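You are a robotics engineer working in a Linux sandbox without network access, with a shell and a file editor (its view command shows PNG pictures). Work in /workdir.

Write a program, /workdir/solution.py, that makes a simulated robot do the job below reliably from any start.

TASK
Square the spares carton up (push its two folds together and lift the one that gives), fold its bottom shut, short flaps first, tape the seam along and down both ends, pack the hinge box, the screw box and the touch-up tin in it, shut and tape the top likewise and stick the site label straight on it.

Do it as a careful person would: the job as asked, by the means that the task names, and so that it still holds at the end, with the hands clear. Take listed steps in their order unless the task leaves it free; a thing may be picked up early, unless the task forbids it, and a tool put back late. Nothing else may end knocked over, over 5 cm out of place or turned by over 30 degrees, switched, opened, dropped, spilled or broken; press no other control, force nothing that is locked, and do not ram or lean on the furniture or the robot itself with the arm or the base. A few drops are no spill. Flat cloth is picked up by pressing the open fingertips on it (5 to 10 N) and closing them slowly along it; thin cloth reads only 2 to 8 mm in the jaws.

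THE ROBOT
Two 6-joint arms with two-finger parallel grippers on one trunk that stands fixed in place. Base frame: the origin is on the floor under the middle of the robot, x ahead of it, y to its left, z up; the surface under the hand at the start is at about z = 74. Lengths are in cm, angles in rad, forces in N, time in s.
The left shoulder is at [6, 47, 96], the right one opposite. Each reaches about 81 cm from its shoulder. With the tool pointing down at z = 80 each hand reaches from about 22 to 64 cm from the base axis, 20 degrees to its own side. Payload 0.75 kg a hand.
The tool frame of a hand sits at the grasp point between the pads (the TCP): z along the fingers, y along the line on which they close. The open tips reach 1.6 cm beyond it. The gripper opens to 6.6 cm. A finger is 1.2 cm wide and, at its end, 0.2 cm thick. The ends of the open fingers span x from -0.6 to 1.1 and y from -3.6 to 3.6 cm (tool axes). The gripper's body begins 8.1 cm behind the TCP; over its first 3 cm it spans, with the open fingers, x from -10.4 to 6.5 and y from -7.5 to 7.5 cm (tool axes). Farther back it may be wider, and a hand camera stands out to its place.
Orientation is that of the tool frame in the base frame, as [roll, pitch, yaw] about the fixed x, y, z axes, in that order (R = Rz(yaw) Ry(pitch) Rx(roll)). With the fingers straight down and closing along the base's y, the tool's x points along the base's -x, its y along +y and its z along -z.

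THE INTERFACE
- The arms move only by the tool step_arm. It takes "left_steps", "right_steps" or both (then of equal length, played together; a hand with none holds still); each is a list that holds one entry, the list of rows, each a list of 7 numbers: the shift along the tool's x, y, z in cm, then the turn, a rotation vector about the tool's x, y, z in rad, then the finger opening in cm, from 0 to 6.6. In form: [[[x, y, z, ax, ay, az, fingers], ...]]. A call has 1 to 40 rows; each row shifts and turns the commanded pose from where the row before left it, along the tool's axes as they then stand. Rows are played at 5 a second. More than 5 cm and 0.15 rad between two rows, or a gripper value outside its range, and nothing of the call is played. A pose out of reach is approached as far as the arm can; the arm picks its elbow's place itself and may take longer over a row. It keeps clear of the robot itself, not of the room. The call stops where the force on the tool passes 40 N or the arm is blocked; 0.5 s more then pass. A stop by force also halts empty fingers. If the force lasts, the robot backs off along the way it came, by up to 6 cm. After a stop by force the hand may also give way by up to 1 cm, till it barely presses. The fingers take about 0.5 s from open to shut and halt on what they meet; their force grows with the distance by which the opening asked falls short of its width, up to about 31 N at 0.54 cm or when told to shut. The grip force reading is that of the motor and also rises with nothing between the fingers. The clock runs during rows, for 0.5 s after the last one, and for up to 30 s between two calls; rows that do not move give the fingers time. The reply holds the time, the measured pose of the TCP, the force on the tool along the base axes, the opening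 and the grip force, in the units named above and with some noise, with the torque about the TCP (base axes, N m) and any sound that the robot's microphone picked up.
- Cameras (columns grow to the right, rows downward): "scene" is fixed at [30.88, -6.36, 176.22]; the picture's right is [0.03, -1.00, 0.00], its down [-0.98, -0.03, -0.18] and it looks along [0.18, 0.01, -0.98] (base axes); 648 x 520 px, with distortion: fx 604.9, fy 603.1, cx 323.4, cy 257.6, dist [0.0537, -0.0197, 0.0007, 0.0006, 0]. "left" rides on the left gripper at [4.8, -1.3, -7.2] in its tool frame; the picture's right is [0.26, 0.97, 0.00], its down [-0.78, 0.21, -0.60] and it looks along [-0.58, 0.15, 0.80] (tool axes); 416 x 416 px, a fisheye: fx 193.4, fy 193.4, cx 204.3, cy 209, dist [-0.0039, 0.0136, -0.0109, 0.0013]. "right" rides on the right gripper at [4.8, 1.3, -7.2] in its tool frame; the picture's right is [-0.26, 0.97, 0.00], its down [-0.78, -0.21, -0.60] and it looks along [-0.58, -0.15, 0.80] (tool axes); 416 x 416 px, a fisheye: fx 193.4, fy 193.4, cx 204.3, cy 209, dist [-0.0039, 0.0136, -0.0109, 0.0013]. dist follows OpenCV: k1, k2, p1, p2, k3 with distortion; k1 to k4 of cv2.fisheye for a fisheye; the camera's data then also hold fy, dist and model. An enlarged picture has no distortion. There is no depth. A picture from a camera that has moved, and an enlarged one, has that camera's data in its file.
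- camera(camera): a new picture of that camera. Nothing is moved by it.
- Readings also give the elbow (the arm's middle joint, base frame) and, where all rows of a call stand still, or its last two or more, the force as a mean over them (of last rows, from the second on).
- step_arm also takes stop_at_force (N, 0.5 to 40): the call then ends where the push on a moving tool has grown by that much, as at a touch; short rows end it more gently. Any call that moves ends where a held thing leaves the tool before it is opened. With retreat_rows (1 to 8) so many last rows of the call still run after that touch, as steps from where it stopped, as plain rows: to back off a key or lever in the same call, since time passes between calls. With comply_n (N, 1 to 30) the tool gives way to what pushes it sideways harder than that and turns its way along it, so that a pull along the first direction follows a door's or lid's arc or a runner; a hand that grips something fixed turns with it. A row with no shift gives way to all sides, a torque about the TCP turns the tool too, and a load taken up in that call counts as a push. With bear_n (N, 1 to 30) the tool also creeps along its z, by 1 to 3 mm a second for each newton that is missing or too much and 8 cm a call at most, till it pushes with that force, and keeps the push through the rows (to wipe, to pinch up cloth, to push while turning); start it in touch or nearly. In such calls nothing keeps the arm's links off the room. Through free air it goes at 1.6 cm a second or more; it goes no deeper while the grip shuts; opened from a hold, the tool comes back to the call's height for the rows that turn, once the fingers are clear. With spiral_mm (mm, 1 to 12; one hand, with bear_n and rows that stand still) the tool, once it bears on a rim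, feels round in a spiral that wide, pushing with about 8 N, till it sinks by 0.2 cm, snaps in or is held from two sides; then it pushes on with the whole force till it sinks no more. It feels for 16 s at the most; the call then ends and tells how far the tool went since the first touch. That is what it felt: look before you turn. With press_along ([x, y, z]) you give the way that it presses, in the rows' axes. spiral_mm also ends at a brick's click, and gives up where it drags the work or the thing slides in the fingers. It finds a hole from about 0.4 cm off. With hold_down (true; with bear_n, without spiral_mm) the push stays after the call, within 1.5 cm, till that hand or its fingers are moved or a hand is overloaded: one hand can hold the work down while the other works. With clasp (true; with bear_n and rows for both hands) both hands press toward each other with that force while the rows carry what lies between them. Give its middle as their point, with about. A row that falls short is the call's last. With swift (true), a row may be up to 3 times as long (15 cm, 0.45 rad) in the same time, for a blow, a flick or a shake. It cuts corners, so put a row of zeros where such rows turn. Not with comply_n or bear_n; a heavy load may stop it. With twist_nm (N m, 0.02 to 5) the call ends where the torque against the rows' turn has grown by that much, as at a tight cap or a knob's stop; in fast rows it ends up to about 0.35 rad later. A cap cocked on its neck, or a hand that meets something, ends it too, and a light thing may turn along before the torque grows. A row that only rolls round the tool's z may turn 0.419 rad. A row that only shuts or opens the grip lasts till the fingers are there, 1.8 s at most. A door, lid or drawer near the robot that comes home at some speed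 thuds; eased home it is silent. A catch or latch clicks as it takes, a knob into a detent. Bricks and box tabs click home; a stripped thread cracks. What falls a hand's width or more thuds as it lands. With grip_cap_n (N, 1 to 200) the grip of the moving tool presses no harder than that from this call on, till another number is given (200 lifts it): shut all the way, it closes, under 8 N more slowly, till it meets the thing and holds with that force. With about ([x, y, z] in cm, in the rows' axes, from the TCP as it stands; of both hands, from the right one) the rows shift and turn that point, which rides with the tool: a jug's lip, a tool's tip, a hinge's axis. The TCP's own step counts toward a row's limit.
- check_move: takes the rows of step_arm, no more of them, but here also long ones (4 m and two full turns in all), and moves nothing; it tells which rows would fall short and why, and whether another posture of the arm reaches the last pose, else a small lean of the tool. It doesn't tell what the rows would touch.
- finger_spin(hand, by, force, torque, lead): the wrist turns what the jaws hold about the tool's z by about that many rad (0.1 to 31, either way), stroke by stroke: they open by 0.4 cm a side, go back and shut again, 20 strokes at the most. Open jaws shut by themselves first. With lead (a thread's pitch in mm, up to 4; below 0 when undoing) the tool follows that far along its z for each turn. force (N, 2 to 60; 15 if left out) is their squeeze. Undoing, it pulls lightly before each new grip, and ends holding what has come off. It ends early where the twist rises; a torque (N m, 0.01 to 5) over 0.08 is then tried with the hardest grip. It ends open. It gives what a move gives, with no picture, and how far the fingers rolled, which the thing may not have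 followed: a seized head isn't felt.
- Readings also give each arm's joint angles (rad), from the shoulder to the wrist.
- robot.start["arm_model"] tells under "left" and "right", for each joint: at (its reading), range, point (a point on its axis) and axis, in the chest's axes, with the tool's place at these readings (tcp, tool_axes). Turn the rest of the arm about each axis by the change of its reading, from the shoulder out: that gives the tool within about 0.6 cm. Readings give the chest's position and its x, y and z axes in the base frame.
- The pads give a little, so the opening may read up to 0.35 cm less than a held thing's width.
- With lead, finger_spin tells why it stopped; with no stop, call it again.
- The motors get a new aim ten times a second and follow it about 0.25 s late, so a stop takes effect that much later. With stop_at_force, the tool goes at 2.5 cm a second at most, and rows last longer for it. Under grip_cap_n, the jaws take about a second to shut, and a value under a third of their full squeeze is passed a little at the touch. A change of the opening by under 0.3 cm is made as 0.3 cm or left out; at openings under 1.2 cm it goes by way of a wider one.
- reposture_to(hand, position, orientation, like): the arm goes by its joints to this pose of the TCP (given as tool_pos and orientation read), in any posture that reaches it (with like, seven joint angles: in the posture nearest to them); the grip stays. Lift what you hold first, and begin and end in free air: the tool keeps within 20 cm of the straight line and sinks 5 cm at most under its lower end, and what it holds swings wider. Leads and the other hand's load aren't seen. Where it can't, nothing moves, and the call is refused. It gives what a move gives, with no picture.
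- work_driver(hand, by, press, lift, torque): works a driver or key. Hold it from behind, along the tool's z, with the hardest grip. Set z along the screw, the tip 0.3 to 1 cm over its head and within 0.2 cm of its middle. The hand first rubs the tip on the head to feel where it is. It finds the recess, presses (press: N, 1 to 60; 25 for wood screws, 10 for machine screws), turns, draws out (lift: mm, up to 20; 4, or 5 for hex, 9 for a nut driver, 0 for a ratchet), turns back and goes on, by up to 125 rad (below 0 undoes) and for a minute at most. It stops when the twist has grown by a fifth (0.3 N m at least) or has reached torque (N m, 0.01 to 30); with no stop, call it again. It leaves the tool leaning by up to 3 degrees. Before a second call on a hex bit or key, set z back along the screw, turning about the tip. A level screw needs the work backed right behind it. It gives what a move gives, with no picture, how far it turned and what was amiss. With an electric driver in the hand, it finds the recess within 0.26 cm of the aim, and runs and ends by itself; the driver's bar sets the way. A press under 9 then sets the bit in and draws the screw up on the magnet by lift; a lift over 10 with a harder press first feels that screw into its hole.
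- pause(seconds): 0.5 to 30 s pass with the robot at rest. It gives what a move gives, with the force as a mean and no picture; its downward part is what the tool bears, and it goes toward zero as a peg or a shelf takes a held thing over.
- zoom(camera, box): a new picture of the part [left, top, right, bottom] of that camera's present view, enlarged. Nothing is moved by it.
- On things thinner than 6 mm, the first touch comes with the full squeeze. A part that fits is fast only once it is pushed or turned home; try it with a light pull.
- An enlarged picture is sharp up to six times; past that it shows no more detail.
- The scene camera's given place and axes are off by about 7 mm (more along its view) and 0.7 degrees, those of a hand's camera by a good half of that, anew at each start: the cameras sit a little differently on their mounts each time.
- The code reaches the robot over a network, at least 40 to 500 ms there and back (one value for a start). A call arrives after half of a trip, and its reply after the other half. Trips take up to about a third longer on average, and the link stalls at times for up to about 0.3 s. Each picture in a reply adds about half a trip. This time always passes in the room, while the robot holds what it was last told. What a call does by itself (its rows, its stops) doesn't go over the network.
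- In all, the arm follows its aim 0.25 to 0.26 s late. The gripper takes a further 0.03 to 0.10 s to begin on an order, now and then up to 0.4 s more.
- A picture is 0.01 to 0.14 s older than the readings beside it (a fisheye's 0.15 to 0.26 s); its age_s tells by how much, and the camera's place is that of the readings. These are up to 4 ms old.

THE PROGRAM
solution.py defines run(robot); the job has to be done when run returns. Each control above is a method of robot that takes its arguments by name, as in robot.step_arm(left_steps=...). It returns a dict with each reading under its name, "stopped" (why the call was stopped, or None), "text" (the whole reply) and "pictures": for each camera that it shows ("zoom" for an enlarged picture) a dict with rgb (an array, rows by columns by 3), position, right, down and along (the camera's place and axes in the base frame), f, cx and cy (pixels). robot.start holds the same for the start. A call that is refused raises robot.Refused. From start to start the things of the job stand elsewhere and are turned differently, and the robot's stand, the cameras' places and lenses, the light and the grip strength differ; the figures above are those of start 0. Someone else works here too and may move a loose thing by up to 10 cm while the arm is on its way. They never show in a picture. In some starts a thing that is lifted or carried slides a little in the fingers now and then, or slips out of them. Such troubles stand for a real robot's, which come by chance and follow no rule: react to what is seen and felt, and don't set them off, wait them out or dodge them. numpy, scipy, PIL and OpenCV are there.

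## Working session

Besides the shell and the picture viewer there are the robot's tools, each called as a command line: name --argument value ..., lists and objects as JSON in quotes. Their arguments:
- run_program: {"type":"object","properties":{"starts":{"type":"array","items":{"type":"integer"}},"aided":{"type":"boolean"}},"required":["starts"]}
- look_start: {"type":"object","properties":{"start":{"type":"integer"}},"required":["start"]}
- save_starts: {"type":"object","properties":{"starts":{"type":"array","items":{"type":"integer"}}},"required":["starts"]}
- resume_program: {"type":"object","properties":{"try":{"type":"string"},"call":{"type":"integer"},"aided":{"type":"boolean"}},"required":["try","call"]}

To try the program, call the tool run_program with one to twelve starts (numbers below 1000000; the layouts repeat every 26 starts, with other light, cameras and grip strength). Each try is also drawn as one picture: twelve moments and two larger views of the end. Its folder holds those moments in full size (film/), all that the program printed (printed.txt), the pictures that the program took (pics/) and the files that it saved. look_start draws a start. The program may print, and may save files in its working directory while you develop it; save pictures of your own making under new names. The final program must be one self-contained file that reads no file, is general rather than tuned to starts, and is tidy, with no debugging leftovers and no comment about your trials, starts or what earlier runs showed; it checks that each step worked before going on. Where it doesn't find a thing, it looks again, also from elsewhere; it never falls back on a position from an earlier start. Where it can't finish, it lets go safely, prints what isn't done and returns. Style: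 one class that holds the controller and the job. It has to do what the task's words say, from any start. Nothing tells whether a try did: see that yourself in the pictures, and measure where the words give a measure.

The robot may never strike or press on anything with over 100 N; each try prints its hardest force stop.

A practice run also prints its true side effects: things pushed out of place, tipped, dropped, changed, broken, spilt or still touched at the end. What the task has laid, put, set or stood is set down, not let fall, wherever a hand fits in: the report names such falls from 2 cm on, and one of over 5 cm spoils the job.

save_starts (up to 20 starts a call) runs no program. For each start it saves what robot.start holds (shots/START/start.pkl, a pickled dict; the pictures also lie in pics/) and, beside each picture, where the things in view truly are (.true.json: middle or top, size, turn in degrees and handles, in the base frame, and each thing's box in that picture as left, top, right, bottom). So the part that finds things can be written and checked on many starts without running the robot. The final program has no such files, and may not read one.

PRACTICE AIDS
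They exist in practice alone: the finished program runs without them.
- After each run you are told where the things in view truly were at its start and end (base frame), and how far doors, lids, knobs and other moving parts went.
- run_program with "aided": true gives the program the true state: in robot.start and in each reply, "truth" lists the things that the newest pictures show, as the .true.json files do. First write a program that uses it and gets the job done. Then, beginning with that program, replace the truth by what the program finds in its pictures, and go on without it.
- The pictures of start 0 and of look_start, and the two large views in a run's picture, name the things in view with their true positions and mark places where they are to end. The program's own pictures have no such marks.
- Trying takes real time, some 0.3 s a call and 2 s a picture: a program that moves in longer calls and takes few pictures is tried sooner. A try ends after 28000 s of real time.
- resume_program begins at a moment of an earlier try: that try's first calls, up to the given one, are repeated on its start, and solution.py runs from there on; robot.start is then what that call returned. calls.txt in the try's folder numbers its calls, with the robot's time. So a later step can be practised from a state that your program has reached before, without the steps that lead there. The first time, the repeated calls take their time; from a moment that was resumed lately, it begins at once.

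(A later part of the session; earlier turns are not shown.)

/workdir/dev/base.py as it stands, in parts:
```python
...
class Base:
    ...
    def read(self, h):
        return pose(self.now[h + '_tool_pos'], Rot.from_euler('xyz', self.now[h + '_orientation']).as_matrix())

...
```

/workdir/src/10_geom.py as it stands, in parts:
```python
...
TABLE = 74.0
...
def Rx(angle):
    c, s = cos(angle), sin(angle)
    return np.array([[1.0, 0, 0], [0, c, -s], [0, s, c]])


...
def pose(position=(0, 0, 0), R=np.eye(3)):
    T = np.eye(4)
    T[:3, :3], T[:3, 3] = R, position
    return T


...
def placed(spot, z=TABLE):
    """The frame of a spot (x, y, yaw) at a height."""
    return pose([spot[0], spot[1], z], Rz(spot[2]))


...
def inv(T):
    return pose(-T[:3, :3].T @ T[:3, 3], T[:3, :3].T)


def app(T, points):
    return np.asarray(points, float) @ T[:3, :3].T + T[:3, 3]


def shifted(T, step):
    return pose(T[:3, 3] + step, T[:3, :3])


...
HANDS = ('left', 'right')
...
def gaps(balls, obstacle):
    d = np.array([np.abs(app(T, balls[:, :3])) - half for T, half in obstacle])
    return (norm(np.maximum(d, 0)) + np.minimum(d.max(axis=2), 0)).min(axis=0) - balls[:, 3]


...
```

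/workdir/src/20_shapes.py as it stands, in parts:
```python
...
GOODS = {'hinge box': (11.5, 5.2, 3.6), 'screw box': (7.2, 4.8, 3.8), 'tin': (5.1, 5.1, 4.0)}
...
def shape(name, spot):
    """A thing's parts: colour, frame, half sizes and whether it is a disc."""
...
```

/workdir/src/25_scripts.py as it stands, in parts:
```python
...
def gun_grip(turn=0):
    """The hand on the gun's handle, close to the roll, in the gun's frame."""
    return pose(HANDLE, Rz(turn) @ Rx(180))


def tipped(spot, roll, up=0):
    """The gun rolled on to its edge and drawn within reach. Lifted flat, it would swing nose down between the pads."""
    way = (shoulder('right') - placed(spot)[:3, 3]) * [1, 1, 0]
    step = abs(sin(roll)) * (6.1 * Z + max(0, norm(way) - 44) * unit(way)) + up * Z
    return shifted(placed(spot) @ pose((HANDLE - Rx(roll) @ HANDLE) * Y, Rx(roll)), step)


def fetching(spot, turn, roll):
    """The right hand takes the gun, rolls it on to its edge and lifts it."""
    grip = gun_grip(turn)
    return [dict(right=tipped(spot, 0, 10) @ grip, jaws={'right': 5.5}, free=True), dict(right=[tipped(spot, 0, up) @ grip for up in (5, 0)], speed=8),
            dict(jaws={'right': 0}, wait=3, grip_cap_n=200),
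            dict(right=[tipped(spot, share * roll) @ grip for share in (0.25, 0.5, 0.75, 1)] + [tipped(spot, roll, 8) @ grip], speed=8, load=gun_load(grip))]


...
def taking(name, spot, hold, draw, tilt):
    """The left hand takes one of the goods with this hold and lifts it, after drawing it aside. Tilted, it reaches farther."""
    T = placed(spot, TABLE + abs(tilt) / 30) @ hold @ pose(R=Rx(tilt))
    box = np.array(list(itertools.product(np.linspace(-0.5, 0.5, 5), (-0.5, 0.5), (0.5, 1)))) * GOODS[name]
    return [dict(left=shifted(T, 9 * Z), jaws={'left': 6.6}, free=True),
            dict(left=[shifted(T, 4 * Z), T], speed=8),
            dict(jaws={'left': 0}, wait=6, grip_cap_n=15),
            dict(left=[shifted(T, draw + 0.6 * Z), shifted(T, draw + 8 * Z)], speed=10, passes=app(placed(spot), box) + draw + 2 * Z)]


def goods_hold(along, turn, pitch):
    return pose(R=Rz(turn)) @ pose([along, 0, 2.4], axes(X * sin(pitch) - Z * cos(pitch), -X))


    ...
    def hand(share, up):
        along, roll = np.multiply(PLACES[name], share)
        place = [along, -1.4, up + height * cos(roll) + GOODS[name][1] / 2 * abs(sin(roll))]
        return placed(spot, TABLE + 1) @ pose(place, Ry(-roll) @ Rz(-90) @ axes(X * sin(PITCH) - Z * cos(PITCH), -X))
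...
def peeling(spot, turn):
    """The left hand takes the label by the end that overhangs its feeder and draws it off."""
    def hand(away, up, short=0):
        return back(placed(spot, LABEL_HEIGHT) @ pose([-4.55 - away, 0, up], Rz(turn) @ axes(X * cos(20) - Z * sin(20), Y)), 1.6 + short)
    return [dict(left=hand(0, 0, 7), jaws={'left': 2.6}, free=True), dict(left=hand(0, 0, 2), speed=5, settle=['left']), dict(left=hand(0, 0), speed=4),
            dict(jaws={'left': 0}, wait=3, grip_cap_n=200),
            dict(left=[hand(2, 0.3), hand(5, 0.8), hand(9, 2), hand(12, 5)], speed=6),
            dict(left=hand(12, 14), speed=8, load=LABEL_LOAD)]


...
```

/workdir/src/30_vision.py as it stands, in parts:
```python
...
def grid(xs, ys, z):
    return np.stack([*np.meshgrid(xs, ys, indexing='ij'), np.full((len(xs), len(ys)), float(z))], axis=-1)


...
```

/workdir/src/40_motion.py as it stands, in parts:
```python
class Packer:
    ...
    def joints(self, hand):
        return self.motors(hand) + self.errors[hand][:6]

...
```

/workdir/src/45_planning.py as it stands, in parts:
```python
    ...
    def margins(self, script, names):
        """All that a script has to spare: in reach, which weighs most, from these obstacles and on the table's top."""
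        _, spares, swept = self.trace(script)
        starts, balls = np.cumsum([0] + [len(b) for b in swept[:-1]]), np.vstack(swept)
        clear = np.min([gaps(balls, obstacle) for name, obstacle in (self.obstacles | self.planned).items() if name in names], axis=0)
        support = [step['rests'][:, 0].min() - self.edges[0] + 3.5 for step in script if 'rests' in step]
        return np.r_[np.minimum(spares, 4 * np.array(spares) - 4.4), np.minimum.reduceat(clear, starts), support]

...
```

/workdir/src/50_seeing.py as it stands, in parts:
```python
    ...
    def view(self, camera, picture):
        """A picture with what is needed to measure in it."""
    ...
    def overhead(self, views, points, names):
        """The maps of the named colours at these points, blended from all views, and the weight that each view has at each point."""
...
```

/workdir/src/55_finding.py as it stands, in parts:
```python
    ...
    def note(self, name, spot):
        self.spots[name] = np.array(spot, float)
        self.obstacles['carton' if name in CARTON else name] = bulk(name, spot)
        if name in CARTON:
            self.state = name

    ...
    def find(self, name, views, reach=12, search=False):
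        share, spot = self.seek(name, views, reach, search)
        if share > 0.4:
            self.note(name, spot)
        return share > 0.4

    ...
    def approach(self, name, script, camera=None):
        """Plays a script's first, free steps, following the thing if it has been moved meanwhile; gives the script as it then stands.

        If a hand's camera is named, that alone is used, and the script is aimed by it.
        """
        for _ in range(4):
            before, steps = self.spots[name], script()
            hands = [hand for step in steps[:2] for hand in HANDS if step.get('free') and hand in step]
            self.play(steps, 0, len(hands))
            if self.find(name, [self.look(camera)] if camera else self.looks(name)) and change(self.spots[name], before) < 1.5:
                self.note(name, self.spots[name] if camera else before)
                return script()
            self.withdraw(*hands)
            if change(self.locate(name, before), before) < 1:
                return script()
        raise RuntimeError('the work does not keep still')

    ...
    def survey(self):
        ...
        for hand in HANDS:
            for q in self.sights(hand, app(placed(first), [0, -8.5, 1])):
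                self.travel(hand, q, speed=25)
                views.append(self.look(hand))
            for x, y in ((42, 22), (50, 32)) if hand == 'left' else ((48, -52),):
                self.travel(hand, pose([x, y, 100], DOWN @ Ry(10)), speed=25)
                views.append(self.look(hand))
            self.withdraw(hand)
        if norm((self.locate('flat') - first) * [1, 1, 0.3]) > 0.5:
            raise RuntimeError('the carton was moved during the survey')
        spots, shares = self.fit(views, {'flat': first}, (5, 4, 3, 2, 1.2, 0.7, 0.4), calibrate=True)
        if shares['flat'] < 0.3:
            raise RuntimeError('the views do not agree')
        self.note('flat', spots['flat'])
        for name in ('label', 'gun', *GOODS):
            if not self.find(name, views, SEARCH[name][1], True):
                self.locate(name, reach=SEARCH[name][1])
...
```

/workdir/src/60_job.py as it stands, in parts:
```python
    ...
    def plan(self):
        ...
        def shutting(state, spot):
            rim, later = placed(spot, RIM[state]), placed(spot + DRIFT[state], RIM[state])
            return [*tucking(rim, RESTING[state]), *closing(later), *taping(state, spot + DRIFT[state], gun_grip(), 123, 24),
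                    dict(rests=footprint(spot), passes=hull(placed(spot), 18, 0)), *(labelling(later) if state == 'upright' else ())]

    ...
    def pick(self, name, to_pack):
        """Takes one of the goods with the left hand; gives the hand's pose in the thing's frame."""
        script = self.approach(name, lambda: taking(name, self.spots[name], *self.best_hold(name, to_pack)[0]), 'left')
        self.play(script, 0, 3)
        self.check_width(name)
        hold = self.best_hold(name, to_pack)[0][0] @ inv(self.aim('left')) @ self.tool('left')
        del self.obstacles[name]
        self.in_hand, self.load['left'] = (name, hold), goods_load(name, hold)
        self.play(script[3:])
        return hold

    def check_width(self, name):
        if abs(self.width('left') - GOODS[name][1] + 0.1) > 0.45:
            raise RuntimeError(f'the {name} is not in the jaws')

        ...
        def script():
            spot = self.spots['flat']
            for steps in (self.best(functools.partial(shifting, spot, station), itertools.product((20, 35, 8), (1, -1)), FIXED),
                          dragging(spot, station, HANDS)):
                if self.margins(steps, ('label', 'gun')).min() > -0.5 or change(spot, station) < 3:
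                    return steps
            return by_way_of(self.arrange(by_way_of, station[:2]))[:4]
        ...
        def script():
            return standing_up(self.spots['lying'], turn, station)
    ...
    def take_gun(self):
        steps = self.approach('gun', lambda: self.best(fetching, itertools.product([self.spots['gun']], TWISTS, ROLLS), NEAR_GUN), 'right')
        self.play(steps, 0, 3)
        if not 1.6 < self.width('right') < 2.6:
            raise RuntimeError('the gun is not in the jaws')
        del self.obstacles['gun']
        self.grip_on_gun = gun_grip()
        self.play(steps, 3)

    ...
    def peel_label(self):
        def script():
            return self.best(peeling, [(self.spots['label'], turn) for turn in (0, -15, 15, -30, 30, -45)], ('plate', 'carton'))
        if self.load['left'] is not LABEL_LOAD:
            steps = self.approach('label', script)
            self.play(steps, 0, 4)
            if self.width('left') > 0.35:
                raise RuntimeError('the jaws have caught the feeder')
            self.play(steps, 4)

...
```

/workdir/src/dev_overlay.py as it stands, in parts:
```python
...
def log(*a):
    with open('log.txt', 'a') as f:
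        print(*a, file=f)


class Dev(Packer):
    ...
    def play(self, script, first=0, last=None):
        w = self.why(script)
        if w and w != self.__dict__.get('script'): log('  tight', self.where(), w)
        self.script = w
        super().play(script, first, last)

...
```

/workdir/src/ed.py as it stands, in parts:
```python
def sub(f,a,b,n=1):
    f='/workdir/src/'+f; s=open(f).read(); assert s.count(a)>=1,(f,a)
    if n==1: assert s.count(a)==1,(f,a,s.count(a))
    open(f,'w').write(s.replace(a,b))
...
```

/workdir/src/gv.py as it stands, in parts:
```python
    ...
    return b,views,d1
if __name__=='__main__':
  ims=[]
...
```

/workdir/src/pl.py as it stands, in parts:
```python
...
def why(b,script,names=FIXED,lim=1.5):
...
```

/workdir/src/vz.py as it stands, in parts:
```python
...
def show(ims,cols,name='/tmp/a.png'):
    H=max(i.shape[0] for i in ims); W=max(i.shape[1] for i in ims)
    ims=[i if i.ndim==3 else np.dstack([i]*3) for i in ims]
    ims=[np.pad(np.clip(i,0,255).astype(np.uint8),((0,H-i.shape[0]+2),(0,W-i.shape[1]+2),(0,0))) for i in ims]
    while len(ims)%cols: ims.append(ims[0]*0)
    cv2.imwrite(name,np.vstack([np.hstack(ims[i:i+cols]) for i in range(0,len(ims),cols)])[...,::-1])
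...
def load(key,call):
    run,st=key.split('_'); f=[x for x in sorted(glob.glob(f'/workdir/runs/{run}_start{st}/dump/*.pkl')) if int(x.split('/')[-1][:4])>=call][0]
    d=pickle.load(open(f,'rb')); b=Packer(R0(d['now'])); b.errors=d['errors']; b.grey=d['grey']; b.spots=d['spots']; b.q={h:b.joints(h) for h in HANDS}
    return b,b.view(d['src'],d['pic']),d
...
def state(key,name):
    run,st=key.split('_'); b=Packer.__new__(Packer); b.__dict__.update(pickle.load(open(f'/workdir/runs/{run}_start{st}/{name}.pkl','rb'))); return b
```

```bash
cd /workdir; ls runs/093_start35/dump | sed -n 22,45p | tr '\n' ' '; echo; ls runs/093_start49/dump | sed -n 24,50p | tr '\n' ' '; sed -n 50,56p runs/093_start35/calls.txt; sed -n 52,57p runs/093_start49/calls.txt; cat dm.py
```

```text
0047_right.pkl 0049_right.pkl 0050_scene.pkl 0052_left.pkl 0054_scene.pkl 0061_right.pkl 0062_scene.pkl 0064_left.pkl 0066_left.pkl 0067_scene.pkl 0069_left.pkl 0078_left.pkl 0080_left.pkl 0088_left.pkl 0090_left.pkl 0098_left.pkl 0100_left.pkl 0108_left.pkl 0110_left.pkl 0118_left.pkl 0120_left.pkl 0123_scene.pkl 0130_right.pkl 0131_scene.pkl 
0052_scene.pkl 0054_left.pkl 0057_scene.pkl 0064_right.pkl 0065_scene.pkl 0067_left.pkl 0069_left.pkl 0070_scene.pkl 0072_left.pkl 0075_scene.pkl 0082_right.pkl 0083_scene.pkl 0085_left.pkl 0088_scene.pkl 50 109.7 s camera
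51 132.2 s step_arm
52 132.4 s camera
53 134.7 s step_arm
54 134.9 s camera
55 136.0 s step_arm
56 137.4 s step_arm
52 120.0 s camera
53 145.8 s step_arm
54 146.0 s camera
55 148.3 s step_arm
56 153.3 s step_arm
57 153.4 s camera
"""dm.py COLS SCALE [crop=l,t,r,b] RUN_START:CALL ... : montage of dumped pictures -> /tmp/a.png"""
import sys,glob,pickle,cv2,numpy as np
cols,scale=int(sys.argv[1]),float(sys.argv[2]); ims=[]; crop=None
for a in sys.argv[3:]:
    if a.startswith('crop='): crop=list(map(int,a[5:].split(','))) if a[5:] else None; continue
    r,cs=a.split(':'); run,st=r.split('_')
    for c in cs.split(','):
        f=sorted(glob.glob(f'/workdir/runs/{run}_start{st}/dump/*.pkl')); f=[x for x in f if int(x.split('/')[-1][:4])>=int(c)][0]
        d=pickle.load(open(f,'rb')); im=d['pic']['rgb']
        if crop and d['src']=='scene': im=im[crop[1]:crop[3],crop[0]:crop[2]]
        im=cv2.resize(im,None,fx=scale,fy=scale,interpolation=cv2.INTER_CUBIC if scale>1 else cv2.INTER_AREA)
        cv2.putText(im,f"{st}:{d['calls']}",(3,12),0,.4,(255,255,0)); ims.append(im)
H=max(i.shape[0] for i in ims); W=max(i.shape[1] for i in ims)
ims=[np.pad(i,((0,H-i.shape[0]+2),(0,W-i.shape[1]+2),(0,0))) for i in ims]
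while len(ims)%cols: ims.append(ims[0]*0)
cv2.imwrite('/tmp/a.png',np.vstack([np.hstack(ims[i:i+cols]) for i in range(0,len(ims),cols)])[...,::-1])
```

```bash
cd /workdir; python3 dm.py 4 0.9 crop=0,130,330,460 093_35:52,54,78,120 093_49:54,72,75,85
```

```text
(no output)
```

View /tmp/a.png

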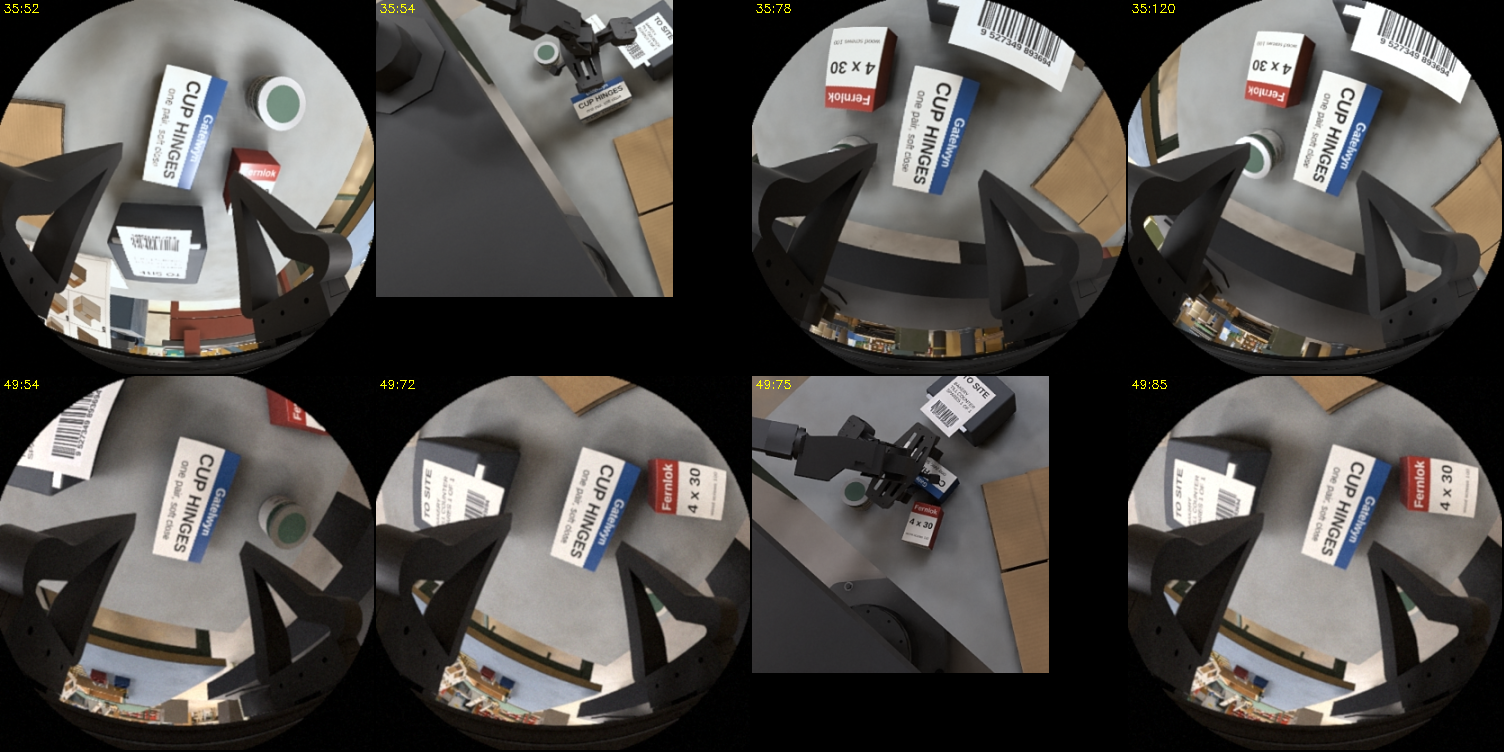

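```bash
cd /workdir; cat src/50_seeing.py | sed -n '/def overhead/,$p'; python3 - <<'E'
import pickle,glob,re
L=pickle.load(open('layouts.pkl','rb'))
print(type(L), list(L[0].keys()) if isinstance(L[0],dict) else L[0])
for d in sorted(glob.glob('runs/09[123]_start*')):
    s=int(d.split('start')[1]); t=open(d+'/log.txt').read() if glob.glob(d+'/log.txt') else ''
    m=re.search(r'\(np.float64\(([\d.]+)\), np.float64\(([\d.]+)\)\)',t)
    if m: print(d[5:],m.groups(),L[s%26].get('edges'))
E
cat src/ev.py; ls runs | tr '\n' ' '
```

```text
    def overhead(self, views, points, names):
        """The maps of the named colours at these points, blended from all views, and the weight that each view has at each point."""
        sums, weights = dict.fromkeys(names, 0), []
        for view in views:
            eye = self.eye(view)
            maps, way = colours(view, project(view['picture'], eye, points)), eye[:3, 3] - points
            weight = maps['known'] * ramp(way[..., 2] / norm(way), 0.55, 0.9) * (way @ eye[:3, 2] < 0)
            weights.append(np.float32(weight * ~hidden(eye[:3, 3], points, view['arms']) * np.minimum(view['picture']['f'] / norm(way), 10)))
            for c in names:
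                sums[c] = sums[c] + (maps[c].T * weights[-1].T).T
        return {c: np.float32(sums[c].T / (sum(weights).T + 0.05)).T for c in names}, np.array(weights)

    def table_edge(self, views, points, contrast):
        """The first row of these points on the table's plane at which the table ends in a straight line, or the view does."""
        maps, weights = self.overhead(views, points, ['rgb'])
        usable = (weights.sum(axis=0) > 1) & (np.abs(app(inv(placed(self.spots['flat'])), points) + 8.5 * Y) > (16, 23, 1)).any(axis=-1)
        change = np.ma.masked_array(maps['rgb'][4:] - maps['rgb'][:-4], np.dstack([~(usable[4:] & usable[:-4])] * 3))
        strength = norm(np.ma.median(change, axis=1).filled(1))
        return points[3 + np.argmax(np.r_[strength, 1] > contrast), 0]

    def seam(self, view, rim):
        """The dark line between the long flaps: how plain it is, how far it lies off the rim's middle and how far it is turned."""
        best, across = (0, 0, 0), np.arange(-50, 51) * 0.06
        maps, weights = self.overhead([view], app(rim, grid(np.arange(-44, 45) / 4, across, 0)), ['rgb', 'card'])
        light = maps['rgb'].mean(axis=2) + 0.05
        beside, card = (np.minimum(np.roll(a, 7, 1), np.roll(a, -7, 1)) for a in (light, maps['card'] * (weights[0] > 0.3)))
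        groove = np.clip(1 - light / beside, 0, 0.5) * card
        for turn in np.arange(-7, 7.1, 0.25):
            line = sum(np.roll(row, -round((i - 44) / 4 * sin(turn) / 0.06)) for i, row in enumerate(groove)) / 4
            best = max(best, (line.max() - np.median(line), across[line.argmax()], turn))
        return best

    def match(self, views, name, spot, reach, turns):
        """The best match of a thing within reach (cm) of a spot and at these turns from it: its score, up to 1, and its spot."""
        parts = shape(name, spot)
        height = max(p[1][2, 3] for p in parts)
        radius = max(norm(p[1][:2, 3] - spot[:2]) + norm(p[2]) for p in parts) + 2
        step = max(0.3, radius / 50)
        inner, outer = (np.arange(-int(r / step), int(r / step) + 1) * step for r in (radius, radius + reach))
        maps, weights = self.overhead(views, grid(spot[0] + outer, spot[1] + outer, height), {p[0] for p in parts} - {'any'})
        unseen = np.float32(0.35 * ramp(weights.sum(axis=0), 0.5, 0))
        origin = np.average([self.eye(view)[:3, 3] for view in views], axis=0, weights=weights.sum(axis=(1, 2)) + 1e-9)
        best = (-1, spot)
        for turn in turns:
            turned = np.r_[spot[:2], spot[2] + turn, spot[3:]]
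            seen, score = cast(origin, grid(spot[0] + inner, spot[1] + inner, height), shape(name, turned)), 0
            for colour, values in maps.items():
                inside = seen == colour
                around = (cv2.blur(np.float32(inside), (9, 9)) > 0.1) & ~inside & (seen != 'any')
                template = np.float32(inside / max(1, inside.sum()) - around / max(1, around.sum()))
                score = score + cv2.matchTemplate(values + unseen, template, cv2.TM_CCORR) / len(maps)
            where = np.array(np.unravel_index(score.argmax(), score.shape))
            if score.max() > best[0]:
                best = (float(score.max()), np.r_[turned[:2] + (where - (len(score) - 1) / 2) * step, turned[2:]])
        return best

    def fit(self, views, spots, reaches, calibrate=False):
        """Moves the things (and the cameras' and joints' errors) till their outlines lie on those in the views.

        Gives the spots, and for each thing the share of its outline that the better views show there.
        """
        state = {name: np.array(spot, float) for name, spot in spots.items()}
        prior = {name: (spot.copy(), spread(spot)) for name, spot in state.items()}
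        for camera in {view['camera'] for view in views} if calibrate else ():
            state[camera] = self.errors[camera].copy()
            prior[camera] = (0, ERROR_SPREAD[camera in HANDS])
        ends = np.cumsum([0] + [len(x) for x in state.values()])
        columns = {key: slice(a, b) for key, a, b in zip(state, ends, ends[1:])}
        for reach in reaches:
            bodies = {name: [shape(name, state[name] + d) for d in nudges(prior[name][1])] for name in spots}
            slopes, misses, noise, shares = [], [], [], {name: [0.0] for name in spots}
            for view in views:
                camera, picture = view['camera'], view['picture']
                eyes = [self.eye(view, state[camera] + d) for d in nudges(prior[camera][1])] if calibrate else [self.eye(view)]
                for name, body in bodies.items():
                    index, local, found, normal, count = outline(view, eyes[0], body[0], reach)
                    if len(index) < 4:
                        continue
                    points = [placed_points(parts, index, local) for parts in body]
                    slope = np.zeros((len(index), ends[-1]))
                    for key, pairs in ((name, [(eyes[0], p) for p in points]), (camera, [(e, points[0]) for e in eyes])):
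                        miss = np.column_stack([((project(picture, *pair) - found) * normal).sum(axis=1) for pair in pairs])
                        if key in columns:
                            slope[:, columns[key]] = (miss[:, 1:] - miss[:, :1]) / NUDGE
                    pixel = norm(points[0] - eyes[0][:3, 3]) / picture['f']
                    slopes.append(slope), misses.append(miss[:, 0]), noise.append(np.hypot(0.4, max(0.06, reach / 5) / pixel))
                    shares[name].append((np.abs(miss[:, 0]) < np.hypot(0.8, 0.2 / pixel)).sum() / max(count, 20))
            if not slopes:
                return spots, dict.fromkeys(spots, 0.0)
            noise = np.concatenate(noise)
            slope, miss = np.vstack(slopes) / noise[:, None], np.concatenate(misses) / noise
            drift, step = np.concatenate([(state[key] - prior[key][0]) / prior[key][1] for key in state]), np.zeros(ends[-1])
            for _ in range(8):
                weighted = slope.T / (1 + (miss + slope @ step) ** 2) / 6
                step = -np.linalg.solve(weighted @ slope + np.eye(ends[-1]), weighted @ miss + drift)
            for key in state:
                state[key] += step[columns[key]] * prior[key][1]
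        for camera in state.keys() - spots.keys():
            if camera in HANDS:
                self.q[camera] = self.q[camera] + (state[camera] - self.errors[camera])[:6]
            self.errors[camera] = state[camera]
        return {name: state[name] for name in spots}, {name: sorted(found)[-1 - len(found) // 5] for name, found in shares.items()}
<class 'dict'> ({'hinge box': array([ 45.9,  22. , -91. ]), 'screw box': array([ 46.3,   9.3, -25. ]), 'tin': array([  33.6,    8.6, -113. ]), 'label': array([60.5, 13. ,  0. ]), 'flat': array([ 50. , -11.5,   0. ]), 'gun': array([ 50.75983311, -52.18426702,   9.        ]), 'leaflet': array([ 75.5889219 , -19.31009801,   0.        ])}, (np.float64(30.25), np.float64(45.5)))
"""offline check of carton fits on all dumps of the given runs"""
exec(open('/workdir/src/vz.py').read())
rng=np.random.default_rng(0)
for dirn in sys.argv[1:]:
  for r in sorted(glob.glob(f'/workdir/runs/{dirn}*')):
    key=os.path.basename(r).replace('start',''); rows=[]; last=None
    for f in sorted(glob.glob(r+'/dump/*scene.pkl')):
        c=int(f.split('/')[-1][:4])
        if c<90 or c>420: continue
        d=pickle.load(open(f,'rb')); t=d['things'].get('inside')
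        if not t or t['call']!=c: continue
        name={92:'inverted',75:'upright'}.get(round(t['top'][2]))
        if name not in d['spots']: continue
        b,v,d=load(key,c); t=true_carton(d,name,d['spots'][name][2])
        sig=(name,tuple((t/3).round()),d['where'].split(':')[0])
        if sig==last or 'check_grip' in d['where'] or 'report' in d['where']: continue
        last=sig; g=t.copy(); g[:3]+=rng.normal(0,[.7,.7,2.5]); g[3]=90; g[4:]=np.where(t[4:]>89,90,t[4:].round(-1))
        s,sh=b.fit([v],{name:g},(2,1.2,.7,.4,.3)); rows.append([c,*(s[name]-t)[:4],sh[name],t[6]>89])
    R=np.array(rows); m=np.median(R[:,1:4],axis=0); E=R[:,1:5]-np.r_[m,0]
    print(key,len(R),'gauge',m,'rms',np.sqrt((E**2).mean(0)),'share min/med',R[:,5].min().round(2),np.median(R[:,5]).round(2),'bad',[(int(x[0]),*e.round(1).tolist(),int(x[6])) for x,e in zip(R,E) if (abs(e)>[.5,.5,1.8,4]).any()])
003_start1 003_start11 003_start6 003_start8 004_start1 005_start3 006_start3 007_start0 007_start26 008_start1 008_start10 009_start26 010_start26 011_start26 012_start26 013_start26 014_start26 015_start26 016_start26 017_start26 018_start26 019_start26 020_start26 021_start26 022_start26 023_start26 024_start26 025_start26 026_start26 027_start26 028_start26 029_start26 030_start26 031_start26 032_start26 033_start26 034_start26 035_start26 036_start26 037_start26 038_start26 039_start26 040_start26 041_start26 042_start26 043_start26 044_start26 045_start26 046_start26 047_start26 048_start26 049_start26 050_start26 051_start26 052_start26 053_start26 054_start26 055_start26 056_start26 057_start26 058_start26 059_start28 059_start31 059_start32 059_start35 059_start37 059_start38 059_start41 059_start42 059_start45 059_start46 059_start47 059_start49 060_start26 060_start29 060_start30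 060_start43 061_start26 061_start29 061_start43 062_start26 063_start26 064_start26 065_start26 066_start26 067_start26 068_start26 069_start26 070_start26 071_start26 072_start26 073_start26 074_start26 075_start26 076_start26 077_start26 078_start26 079_start26 080_start26 081_start26 082_start26 083_start26 084_start26 085_start26 086_start26 087_start26 088_start26 089_start26 090_start53 090_start55 090_start58 090_start63 090_start69 090_start70 091_start53 092_start34 092_start35 092_start38 092_start42 092_start45 092_start48 092_start49 092_start53 092_start55 092_start63 092_start69 092_start70 093_start31 093_start34 093_start35 093_start38 093_start42 093_start45 093_start48 093_start49 093_start53 093_start55 093_start63 093_start70 094_start70 Traceback (most recent call last):
  File "<stdin>", line 7, in <module>
AttributeError: 'tuple' object has no attribute 'get'
```

```bash
cd /workdir; cat src/vz.py src/pl.py; python3 - <<'E'
import pickle,glob,re
L=pickle.load(open('layouts.pkl','rb'))
print({k:tuple(float(x) for x in v[1]) for k,v in L.items()})
for d in sorted(glob.glob('runs/09[23]_start*')):
    s=int(d.split('start')[1]); t=open(d+'/log.txt').read() if glob.glob(d+'/log.txt') else ''
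    m=re.search(r'\(np.float64\(([\d.]+)\), np.float64\(([\d.]+)\)\)',t)
    if m: print(d[5:],s%26,m.groups(),[float(x) for x in L[s%26][1]],end='; ')
E
df -h /workdir | tail -1
```

```text
import sys,glob,pickle,os,time
os.chdir('/workdir/src')
sys.path.insert(0,'/workdir/src')
exec(''.join(open(f).read() for f in sorted(glob.glob('[1-8]*.py'))))
np.set_printoptions(precision=2, suppress=True, linewidth=220)
STARTS=[31,45,47,49,37,38,42,32,35,28,46,41]
def dumps(s,run='059'): return [pickle.load(open(f,'rb')) for f in sorted(glob.glob(f'/workdir/runs/{run}_start{s}/dump/*.pkl'))]
def show(ims,cols,name='/tmp/a.png'):
    H=max(i.shape[0] for i in ims); W=max(i.shape[1] for i in ims)
    ims=[i if i.ndim==3 else np.dstack([i]*3) for i in ims]
    ims=[np.pad(np.clip(i,0,255).astype(np.uint8),((0,H-i.shape[0]+2),(0,W-i.shape[1]+2),(0,0))) for i in ims]
    while len(ims)%cols: ims.append(ims[0]*0)
    cv2.imwrite(name,np.vstack([np.hstack(ims[i:i+cols]) for i in range(0,len(ims),cols)])[...,::-1])
class R0:
    def __init__(s,now): s.start=now
def setup(ds):
    b=Packer(R0(ds[0]['now'])); vs=[]
    for d in ds:
        b.now=d['now']; vs.append(b.view(d['src'],d['pic']))
    return b,vs
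def truths(things):
    o={}
    for n,k,dy in (('flat','spares carton',90),('hinge box','hinge box',0),('screw box','screw box',90),('tin','touch-up tin',0),('gun','red tape gun',0),('label','site label',90)):
        if k in things: t=things[k]; o[n]=np.array([*t['centre'][:2],wrap(t['yaw']+dy)],float)
    return o
def draw(b,v,spots,reach=0.4,scale=1,crop=None):
    im=cv2.resize(v['picture']['rgb'],None,fx=scale,fy=scale,interpolation=cv2.INTER_CUBIC); eye=b.eye(v)
    for n,s in spots.items():
        parts=shape(n,s); i,l,f,nn,c=outline(v,eye,parts,reach)
        if len(i):
            for p,q in zip(project(v['picture'],eye,placed_points(parts,i,l)),f):
                cv2.circle(im,tuple(int(round(a)) for a in (q+.5)*scale-.5),0 if scale<2 else 1,(255,0,255),-1); cv2.circle(im,tuple(int(round(a)) for a in (p+.5)*scale-.5),0 if scale<2 else 1,(0,255,0),-1)
    return im
def load(key,call):
    run,st=key.split('_'); f=[x for x in sorted(glob.glob(f'/workdir/runs/{run}_start{st}/dump/*.pkl')) if int(x.split('/')[-1][:4])>=call][0]
    d=pickle.load(open(f,'rb')); b=Packer(R0(d['now'])); b.errors=d['errors']; b.grey=d['grey']; b.spots=d['spots']; b.q={h:b.joints(h) for h in HANDS}
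    return b,b.view(d['src'],d['pic']),d
def true_carton(d,name,near):
    T=d['things']; t=T['inside']; f='bottom' if name=='inverted' else 'top'; c=T['left wall']['now']
    return np.array([*t['top'][:2], near+wrap(t['yaw']-near,180), c if name=='inverted' else 180-c]+[T.get(f'{w} {f} flap',{}).get('now',0) for w in ('left','right','front','back')])
def state(key,name):
    run,st=key.split('_'); b=Packer.__new__(Packer); b.__dict__.update(pickle.load(open(f'/workdir/runs/{run}_start{st}/{name}.pkl','rb'))); return b
exec(open('/workdir/src/vz.py').read())
LAY=pickle.load(open('/workdir/layouts.pkl','rb'))
def bench(i):
    b=Packer(R0(pickle.load(open(f'/workdir/shots/{i}/start.pkl','rb')))); sp,(f,l)=LAY[i]
    f=20.7 if i in (16,19) else 35.7 if i in (12,13,24) else 30.7 if i in (0,20,25) else 25.7
    if i==1: l=48
    b.edges=(f,l); b.spots=dict(sp)
    for n,s in sp.items(): b.obstacles[n]=bulk(n,s)
    return b
def why(b,script,names=FIXED,lim=1.5):
    out={}
    def put(k,v):
        if v<lim: out[k]=min(out.get(k,9),round(float(v),1))
    post,_,_=b.trace(script)
    for h in HANDS:
        q=None; jaw=b.jaw[h]; load=b.load[h]
        for n,st in enumerate(script):
            jaw=st.get('jaws',{}).get(h,jaw); ps=st.get(h,[])
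            for T in [ps] if isinstance(ps,np.ndarray) else ps:
                load=st.get('load',load); T=inv(footing(h,b.errors[h]))@T
                if st.get('free') or q is None:
                    q=post[n] if norm(b.place(h,post[n])[:3,3]-(footing(h,b.errors[h])@T)[:3,3])<2 else ik(h,T)[0]
                    sg=np.sign(q[4])
                q,r=ik_near(h,T,q); put(f'{h[0]}{n}reach',r+.3); put(f'{h[0]}{n}strength',strength(h,q,load['weight'])); m=q-b.errors[h][:6]; d=np.minimum(m-LIMITS[:,0],LIMITS[:,1]-m)
                put(f'{h[0]}{n}j{d.argmin()+1}',25*d.min()); put(f'{h[0]}{n}sing',np.interp(sg*q[4],(-2, 0.07, 0.14, 0.27, 2), (-40, 0.6, 0.8, 2, 40)))
                B=b.balls(h,q,jaw,load)
                for o in names:
                    if o in b.obstacles: g=gaps(B,b.obstacles[o]); put(f'{h[0]}{n}{o}#{g.argmin()}',g.min())
    for n,st in enumerate(script):
        if 'passes' in st:
            for o in names:
                if o in b.obstacles: put(f'c{n}{o}',gap(np.column_stack([st['passes'],0*st['passes'][:,0]]),b.obstacles[o]))
        if 'rests' in st: put(f'rest{n}',st['rests'][:,0].min()-b.edges[0]+3.5)
    return ' '.join(f'{k}={v}' for k,v in out.items())
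{0: (30.25, 45.5), 1: (23.75, 30.0), 2: (25.25, 48.0), 3: (25.5, 49.75), 4: (24.25, 49.25), 5: (25.0, 41.0), 6: (25.0, 48.75), 7: (24.25, 43.25), 8: (23.75, 49.5), 9: (38.25, 49.75), 10: (38.25, 44.75), 11: (26.25, 42.5), 12: (36.5, 40.0), 13: (35.75, 49.75), 14: (24.25, 44.0), 15: (38.25, 44.0), 16: (38.25, 45.0), 17: (38.25, 44.75), 18: (24.75, 48.5), 19: (35.5, 40.0), 20: (32.25, 49.0), 21: (25.25, 39.75), 22: (23.5, 49.75), 23: (26.75, 29.25), 24: (34.0, 48.25), 25: (29.5, 41.0)}
092_start38 12 ('35.0', '39.25') [36.5, 40.0]; 092_start42 16 ('22.0', '45.25') [38.25, 45.0]; 092_start45 19 ('20.75', '39.75') [35.5, 40.0]; 092_start55 3 ('25.5', '49.75') [25.5, 49.75]; 092_start63 11 ('26.0', '40.25') [26.25, 42.5]; 092_start69 17 ('25.5', '44.5') [38.25, 44.75]; 093_start34 8 ('25.25', '49.75') [23.75, 49.5]; 093_start35 9 ('23.5', '31.0') [38.25, 49.75]; 093_start38 12 ('35.0', '39.25') [36.5, 40.0]; 093_start42 16 ('22.0', '45.25') [38.25, 45.0]; 093_start45 19 ('20.75', '39.75') [35.5, 40.0]; 093_start48 22 ('22.25', '49.75') [23.5, 49.75]; 093_start49 23 ('25.0', '30.5') [26.75, 29.25]; 093_start53 1 ('25.75', '49.75') [23.75, 30.0]; 093_start55 3 ('25.5', '49.75') [25.5, 49.75]; 093_start63 11 ('26.0', '40.0') [26.25, 42.5]; 093_start70 18 ('25.75', '49.75') [24.75, 48.5]; /dev/vda        252G  5.4G   76G   7% /
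```

```bash
cd /workdir/src; cat > /tmp/te.py <<'E'
exec(open('/workdir/src/vz.py').read())
def survey_views(key):
    b=state(key,'1'); run,st=key.split('_'); vs=[]
    for f in sorted(glob.glob(f'/workdir/runs/{run}_start{st}/dump/*.pkl')):
        if int(f.split('/')[-1][:4])>b.calls: break
        d=pickle.load(open(f,'rb')); b.now=d['now']; b.q={h:b.joints(h) for h in HANDS}; vs.append(b.view(d['src'],d['pic']))
    return b,vs[:23]
if __name__=='__main__':
  ims=[]
  for s in (35,49,48,42,63,38,45,34,53,55,70):
    b,vs=survey_views(f'093_{s}')
    pts=grid(np.arange(76,14,-0.25), np.arange(66,-20,-0.25), TABLE)
    m,w=b.overhead(vs,pts,['rgb']); im=np.ascontiguousarray(np.clip(m['rgb']*150,0,255).astype(np.uint8))
    cv2.line(im,(0,int((76-b.edges[0])*4)),(12,int((76-b.edges[0])*4)),(255,255,0)); cv2.line(im,(int((66-b.edges[1])*4),0),(int((66-b.edges[1])*4),12),(255,255,0)); cv2.putText(im,str(s),(310,240),0,.5,(255,255,0)); ims.append(im)
  show(ims,4)
E
python3 /tmp/te.py; sed -n '/^def colours/,/^def /p' 30_vision.py; sed -n '1,/def overhead/p' 50_seeing.py
```

```text
def colours(view, pixels):
    """How well a view fits each of the things' colours at these pixels, from 0 to 1."""
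    values = sample(view['image'], pixels)
    rgb, known = values[..., :3], values[..., 3]
    r, g, b = rgb.transpose(2, 0, 1) + 0.03
    warm, rosy, light = (r - b) / (r + b), (r - g) / (r + g), rgb.mean(axis=2)
    card = ramp(warm, 0.12, 0.22) * ramp(warm, 0.56, 0.48) * ramp(rosy, 0.24, 0.18) * ramp(light, 0.1, 0.2)
    return {'card': card, 'face': card * ramp(light, 0.45, 0.75), 'lit card': card * ramp(light, 0.33, 0.55),
            'tape': ramp(warm, 0.38, 0.5),
            'orange': ramp(warm, 0.42, 0.55) * ramp(rosy, 0.42, 0.34),
            'red': ramp(rosy, 0.04, 0.14) * ramp(rosy / np.maximum(warm, 0.01), 0.6, 0.8),
            'blue': ramp(warm, -0.04, -0.16) * ramp(light, 0.15, 0.3),
            'green': ramp(rosy, -0.03, -0.08) * ramp(g - b, 0, 0.04),
            'white': ramp(light, 0.95, 1.25) * ramp(np.abs(warm), 0.2, 0.1),
            'pale': ramp(light, 0.55, 1.05),
            'plain': ramp(light, 0.45, 0.7) * ramp(warm, 0.26, 0.12),
            'paper': ramp(light + 3 * warm, 0.8, 1.4) * ramp(warm, 0.25, 0.15),
            'dark': ramp(light, 0.7, 0.5) * ramp(np.abs(warm), 0.3, 0.2) * known,
            'known': known, 'rgb': rgb}


def balanced(picture, grey):

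    # ------------------------------------------------------------ looking

    def view(self, camera, picture):
        """A picture with what is needed to measure in it."""
        if camera not in self.grey:
            self.grey[camera] = table_grey(picture)
        arms = [self.balls(h, self.joints(h), self.width(h)) for h in HANDS if h != camera]
        if camera in HANDS:
            arms.append(carried(self.tool(camera), finger_balls(self.width(camera)) * [1, 1, 1, 1.35]))
        view = {'camera': camera, 'picture': picture, 'image': balanced(picture, self.grey[camera]),
                'arms': np.vstack(arms), 'mount': camera_pose(picture)}
        if camera in HANDS:
            view.update(motors=self.motors(camera), mount=inv(self.reading(camera)) @ view['mount'])
        return view

    def look(self, camera):
        return self.view(camera, self.call('camera', camera=camera)['pictures'][camera])

    def looks(self, name):
        """Views by the scene camera and by each empty hand that is near the thing."""
        near = [h for h in HANDS if self.load[h] is NO_LOAD and norm(self.aim(h)[:2, 3] - self.spots[name][:2]) < 42]
        self.latest = [self.look(camera) for camera in (*near, 'scene')]
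        return self.latest

    def eye(self, view, error=None):
        """Where the camera of a view truly was."""
        camera = view['camera']
        error = self.errors[camera] if error is None else error
        T = view['mount'] @ offset(error[-6:])
        return footing(camera, error) @ fk(camera, view['motors'] + error[:6]) @ T if camera in HANDS else T

    def overhead(self, views, points, names):
```

View /tmp/a.png

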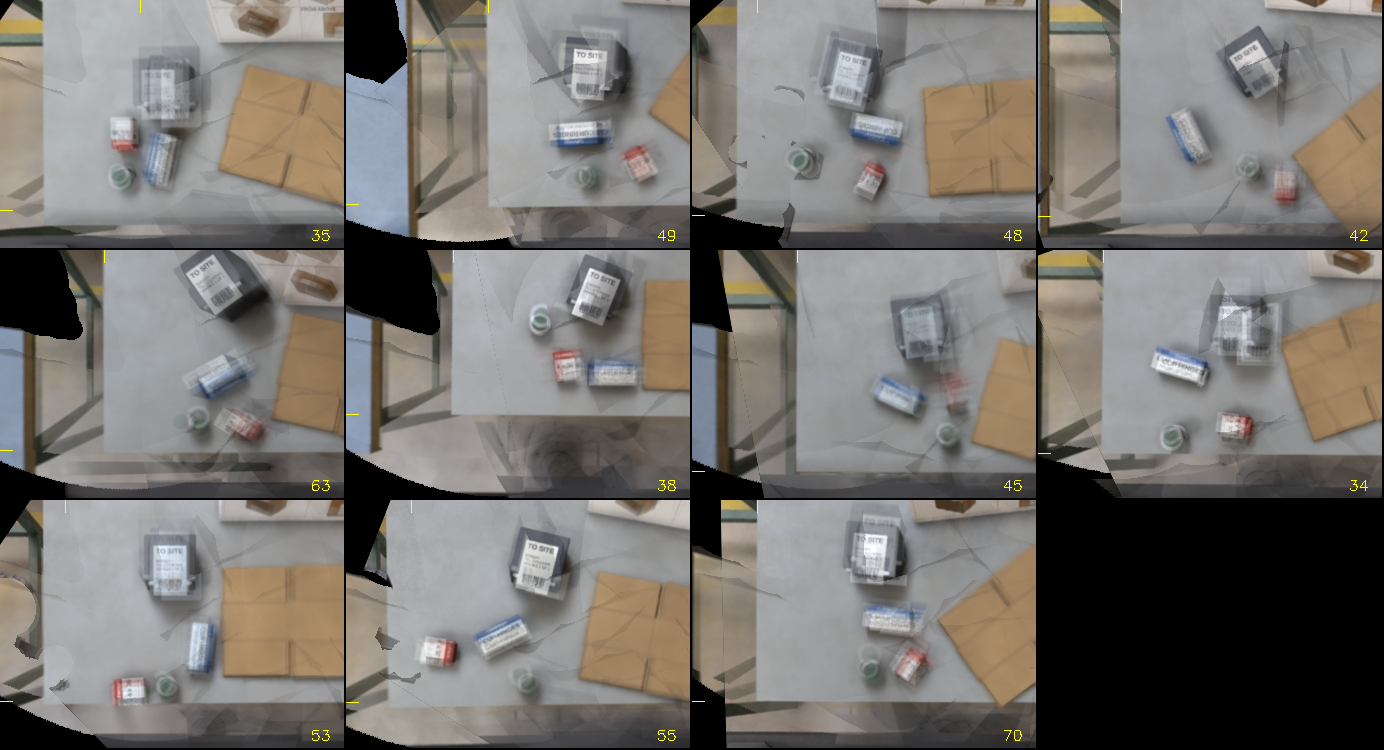

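```bash
cd /workdir/src; cat ed.py; cat > /tmp/e1.py <<'E'
from ed import *
sub('50_seeing.py', """        usable = (weights.sum(axis=0) > 1) & (np.abs(app(inv(placed(self.spots['flat'])), points) + 8.5 * Y) > (16, 23, 1)).any(axis=-1)
""", """        balls = np.insert(points.reshape(-1, 3), 3, 2.5, axis=1)
        bare = np.min([gaps(balls, self.obstacles[name]) for name in ('carton', 'label', *GOODS)], axis=0) > 0
        usable = (weights.sum(axis=0) > 1) & bare.reshape(points.shape[:2])
""")
sub('55_finding.py', "[1, 1, 0.3]) > 0.5:", "[1, 1, 0.3]) > 1.2:")
sub('55_finding.py', """        If a hand's camera is named, that alone is used, and the script is aimed by it.
""", """        If a hand's camera is named, the hand closes in by one more step, and the script is aimed by that camera alone.
""")
sub('55_finding.py', """            self.play(steps, 0, len(hands))
            if self.find(""", """            self.play(steps, 0, len(hands) + bool(camera))
            if self.find(""")
sub('55_finding.py', """before), before) < 1:
                return script()""", """before), before) < 1:
                self.play(script(), 0, len(hands))
                return script()""")
sub('25_scripts.py', """hold @ pose(R=Rx(tilt))""", """hold @ pose(tilt / 64 * Y, Rx(tilt))""")
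sub('25_scripts.py', """jaws={'left': 6.6}, free=True),
            dict(left=[shifted(T, 4 * Z), T], speed=8),""", """jaws={'left': 6.6}, free=True), dict(left=shifted(T, 4.5 * Z), speed=8, settle=['left']),
            dict(left=T, speed=8, stop_at_force=18),""")
sub('25_scripts.py', """free=True), dict(right=[tipped(spot, 0, up) @ grip for up in (5, 0)], speed=8),
""", """free=True), dict(right=tipped(spot, 0, 6) @ grip, speed=8, settle=['right']),
            dict(right=tipped(spot, 0) @ grip, speed=8, stop_at_force=18),
""")
sub('25_scripts.py', "dict(left=hand(0, 0, 2), speed=5,", "dict(left=hand(0, 0, 3), speed=5,")
sub('60_job.py', """'left')
        self.play(script, 0, 3)
        self.check_width(name)
        hold""", """'left')
        self.play(script, 1, 4)
        self.check_width(name)
        hold""")
sub('60_job.py', "self.play(script[3:])", "self.play(script[4:])")
sub('60_job.py', "GOODS[name][1] + 0.1) > 0.45", "GOODS[name][1] - 0.05) > 0.6")
sub('60_job.py', """        self.play(steps, 0, 3)
        if not 1.6""", """        self.play(steps, 1, 4)
        if not 1.6""")
sub('60_job.py', """gun_grip()
        self.play(steps, 3)""", """gun_grip()
        self.play(steps, 4)""")
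sub('60_job.py', """            steps = self.approach('label', script)
            self.play(steps, 0, 4)""", """            steps = self.approach('label', script, 'left')
            self.play(steps, 1, 4)""")
E
PYTHONPATH=. python3 /tmp/e1.py
cat > /tmp/t1.py <<'E'
exec(open('/workdir/src/pl.py').read())
b=state('093_49','2'); b.note('hinge box',(42.8,-0.5,93)); name='hinge box'; names=b.obstacles.keys()-{'table',name}
for tilt in (0,16,-16):
  for pitch in (0,19,35):
    for turn in (0,180):
        s=taking(name,b.spots[name],goods_hold(0,turn,pitch),0*Z,tilt); print(tilt,pitch,turn,b.margins(s,names).min().round(1),why(b,s,names,0.8))
E
python3 /tmp/t1.py | cut -c1-150; grep -n "find label" ../runs/093_start{53,55,48}/log.txt | cut -c1-150
```

```text
def sub(f,a,b,n=1):
    f='/workdir/src/'+f; s=open(f).read(); assert s.count(a)>=1,(f,a)
    if n==1: assert s.count(a)==1,(f,a,s.count(a))
    open(f,'w').write(s.replace(a,b))
def swap(f,start,end,new):
    """replace from the text start up to (not including) the text end"""
    f='/workdir/src/'+f; s=open(f).read(); i=s.index(start); j=s.index(end,i+1) if end else len(s); open(f,'w').write(s[:i]+new+s[j:])
0 0 0 -3.1 l0reach=0.4 l2j2=0.3 l2label#9=-0.3 l4j2=0.6 l4reach=0.5
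0 0 180 -3.1 l0reach=0.4 l2j2=0.3 l2label#4=-0.5 l4j2=0.6 l4reach=0.5
0 19 0 -24.0 l0reach=-4.9 l0j2=-0.6 l1reach=-4.5 l1j2=-2.4 l2reach=-4.4 l2j2=-4.1 l2tin#3=0.4 l4reach=-4.8 l4j2=-3.8
0 19 180 -0.3 l2label#4=-0.3
0 35 0 -39.9 l0reach=-8.9 l0j2=-1.7 l1reach=-8.6 l1j2=-3.3 l2reach=-8.7 l2j2=-5.0 l2tin#2=-1.4 l4reach=-8.8 l4j2=-4.7
0 35 180 -0.2 l2label#4=-0.2
16 0 0 1.4 
16 0 180 -19.5 l0reach=-3.0 l0j2=-0.2 l1reach=-2.6 l1j2=-2.0 l2reach=-2.4 l2j2=-3.8 l2label#4=-0.2 l4reach=-2.9 l4j2=-3.5
16 19 0 -21.0 l0reach=-1.8 l0j2=-0.6 l1reach=-1.4 l1j2=-2.3 l2reach=-1.3 l2j2=-4.2 l4reach=-1.7 l4j2=-3.9
16 19 180 -2.0 l1label#3=0.7 l2label#4=-2.0
16 35 0 -27.7 l0reach=-5.8 l0j2=-1.7 l1reach=-5.6 l1j2=-3.3 l2reach=-5.7 l2j2=-5.0 l2tin#3=-0.7 l4reach=-5.7 l4j2=-4.8
16 35 180 -1.8 l1label#3=0.7 l2label#4=-1.8 l4label#14=0.5
-16 0 0 -19.5 l0reach=-3.0 l0j2=-0.2 l1reach=-2.6 l1j2=-2.0 l2reach=-2.4 l2j2=-3.8 l2label#9=0.1 l4reach=-2.9 l4j2=-3.5
-16 0 180 0.5 l2screw box#8=0.5
-16 19 0 -35.7 l0reach=-7.8 l0j2=-0.9 l1reach=-7.4 l1j2=-2.5 l2reach=-7.4 l2j2=-4.1 l2tin#1=-0.5 l4reach=-7.7 l4j2=-3.9
-16 19 180 1.0 
-16 35 0 -50.4 l0reach=-11.5 l0j2=-1.9 l1reach=-11.3 l1j2=-3.4 l2reach=-11.3 l2j2=-5.0 l2tin#1=-0.7 l4reach=-11.4 l4j2=-4.8 l4tin#2=0.6
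-16 35 180 1.3 
../runs/093_start53/log.txt:29:  find label  share [0.86] [55.9 23.1  0.3] true [55.5 23.   0. ]
../runs/093_start53/log.txt:519:  find label  share [0.92] [55.9 23.2  0.4] true [55.5 23.   0. ]
../runs/093_start55/log.txt:29:  find label  share [0.75] [ 56.5  18.5 -13.4] true [ 56.5  17.7 -14. ]
../runs/093_start55/log.txt:531:  find label  share [0.95] [ 56.5  18.4 -13.4] true [ 56.5  17.7 -14. ]
../runs/093_start48/log.txt:29:  find label  share [0.75] [ 54.4  27.  -13.8] true [ 53.7  27.2 -13. ]
../runs/093_start48/log.txt:490:  find label  share [0.95] [ 54.2  27.1 -13.4] true [ 53.7  27.2 -13. ]
```

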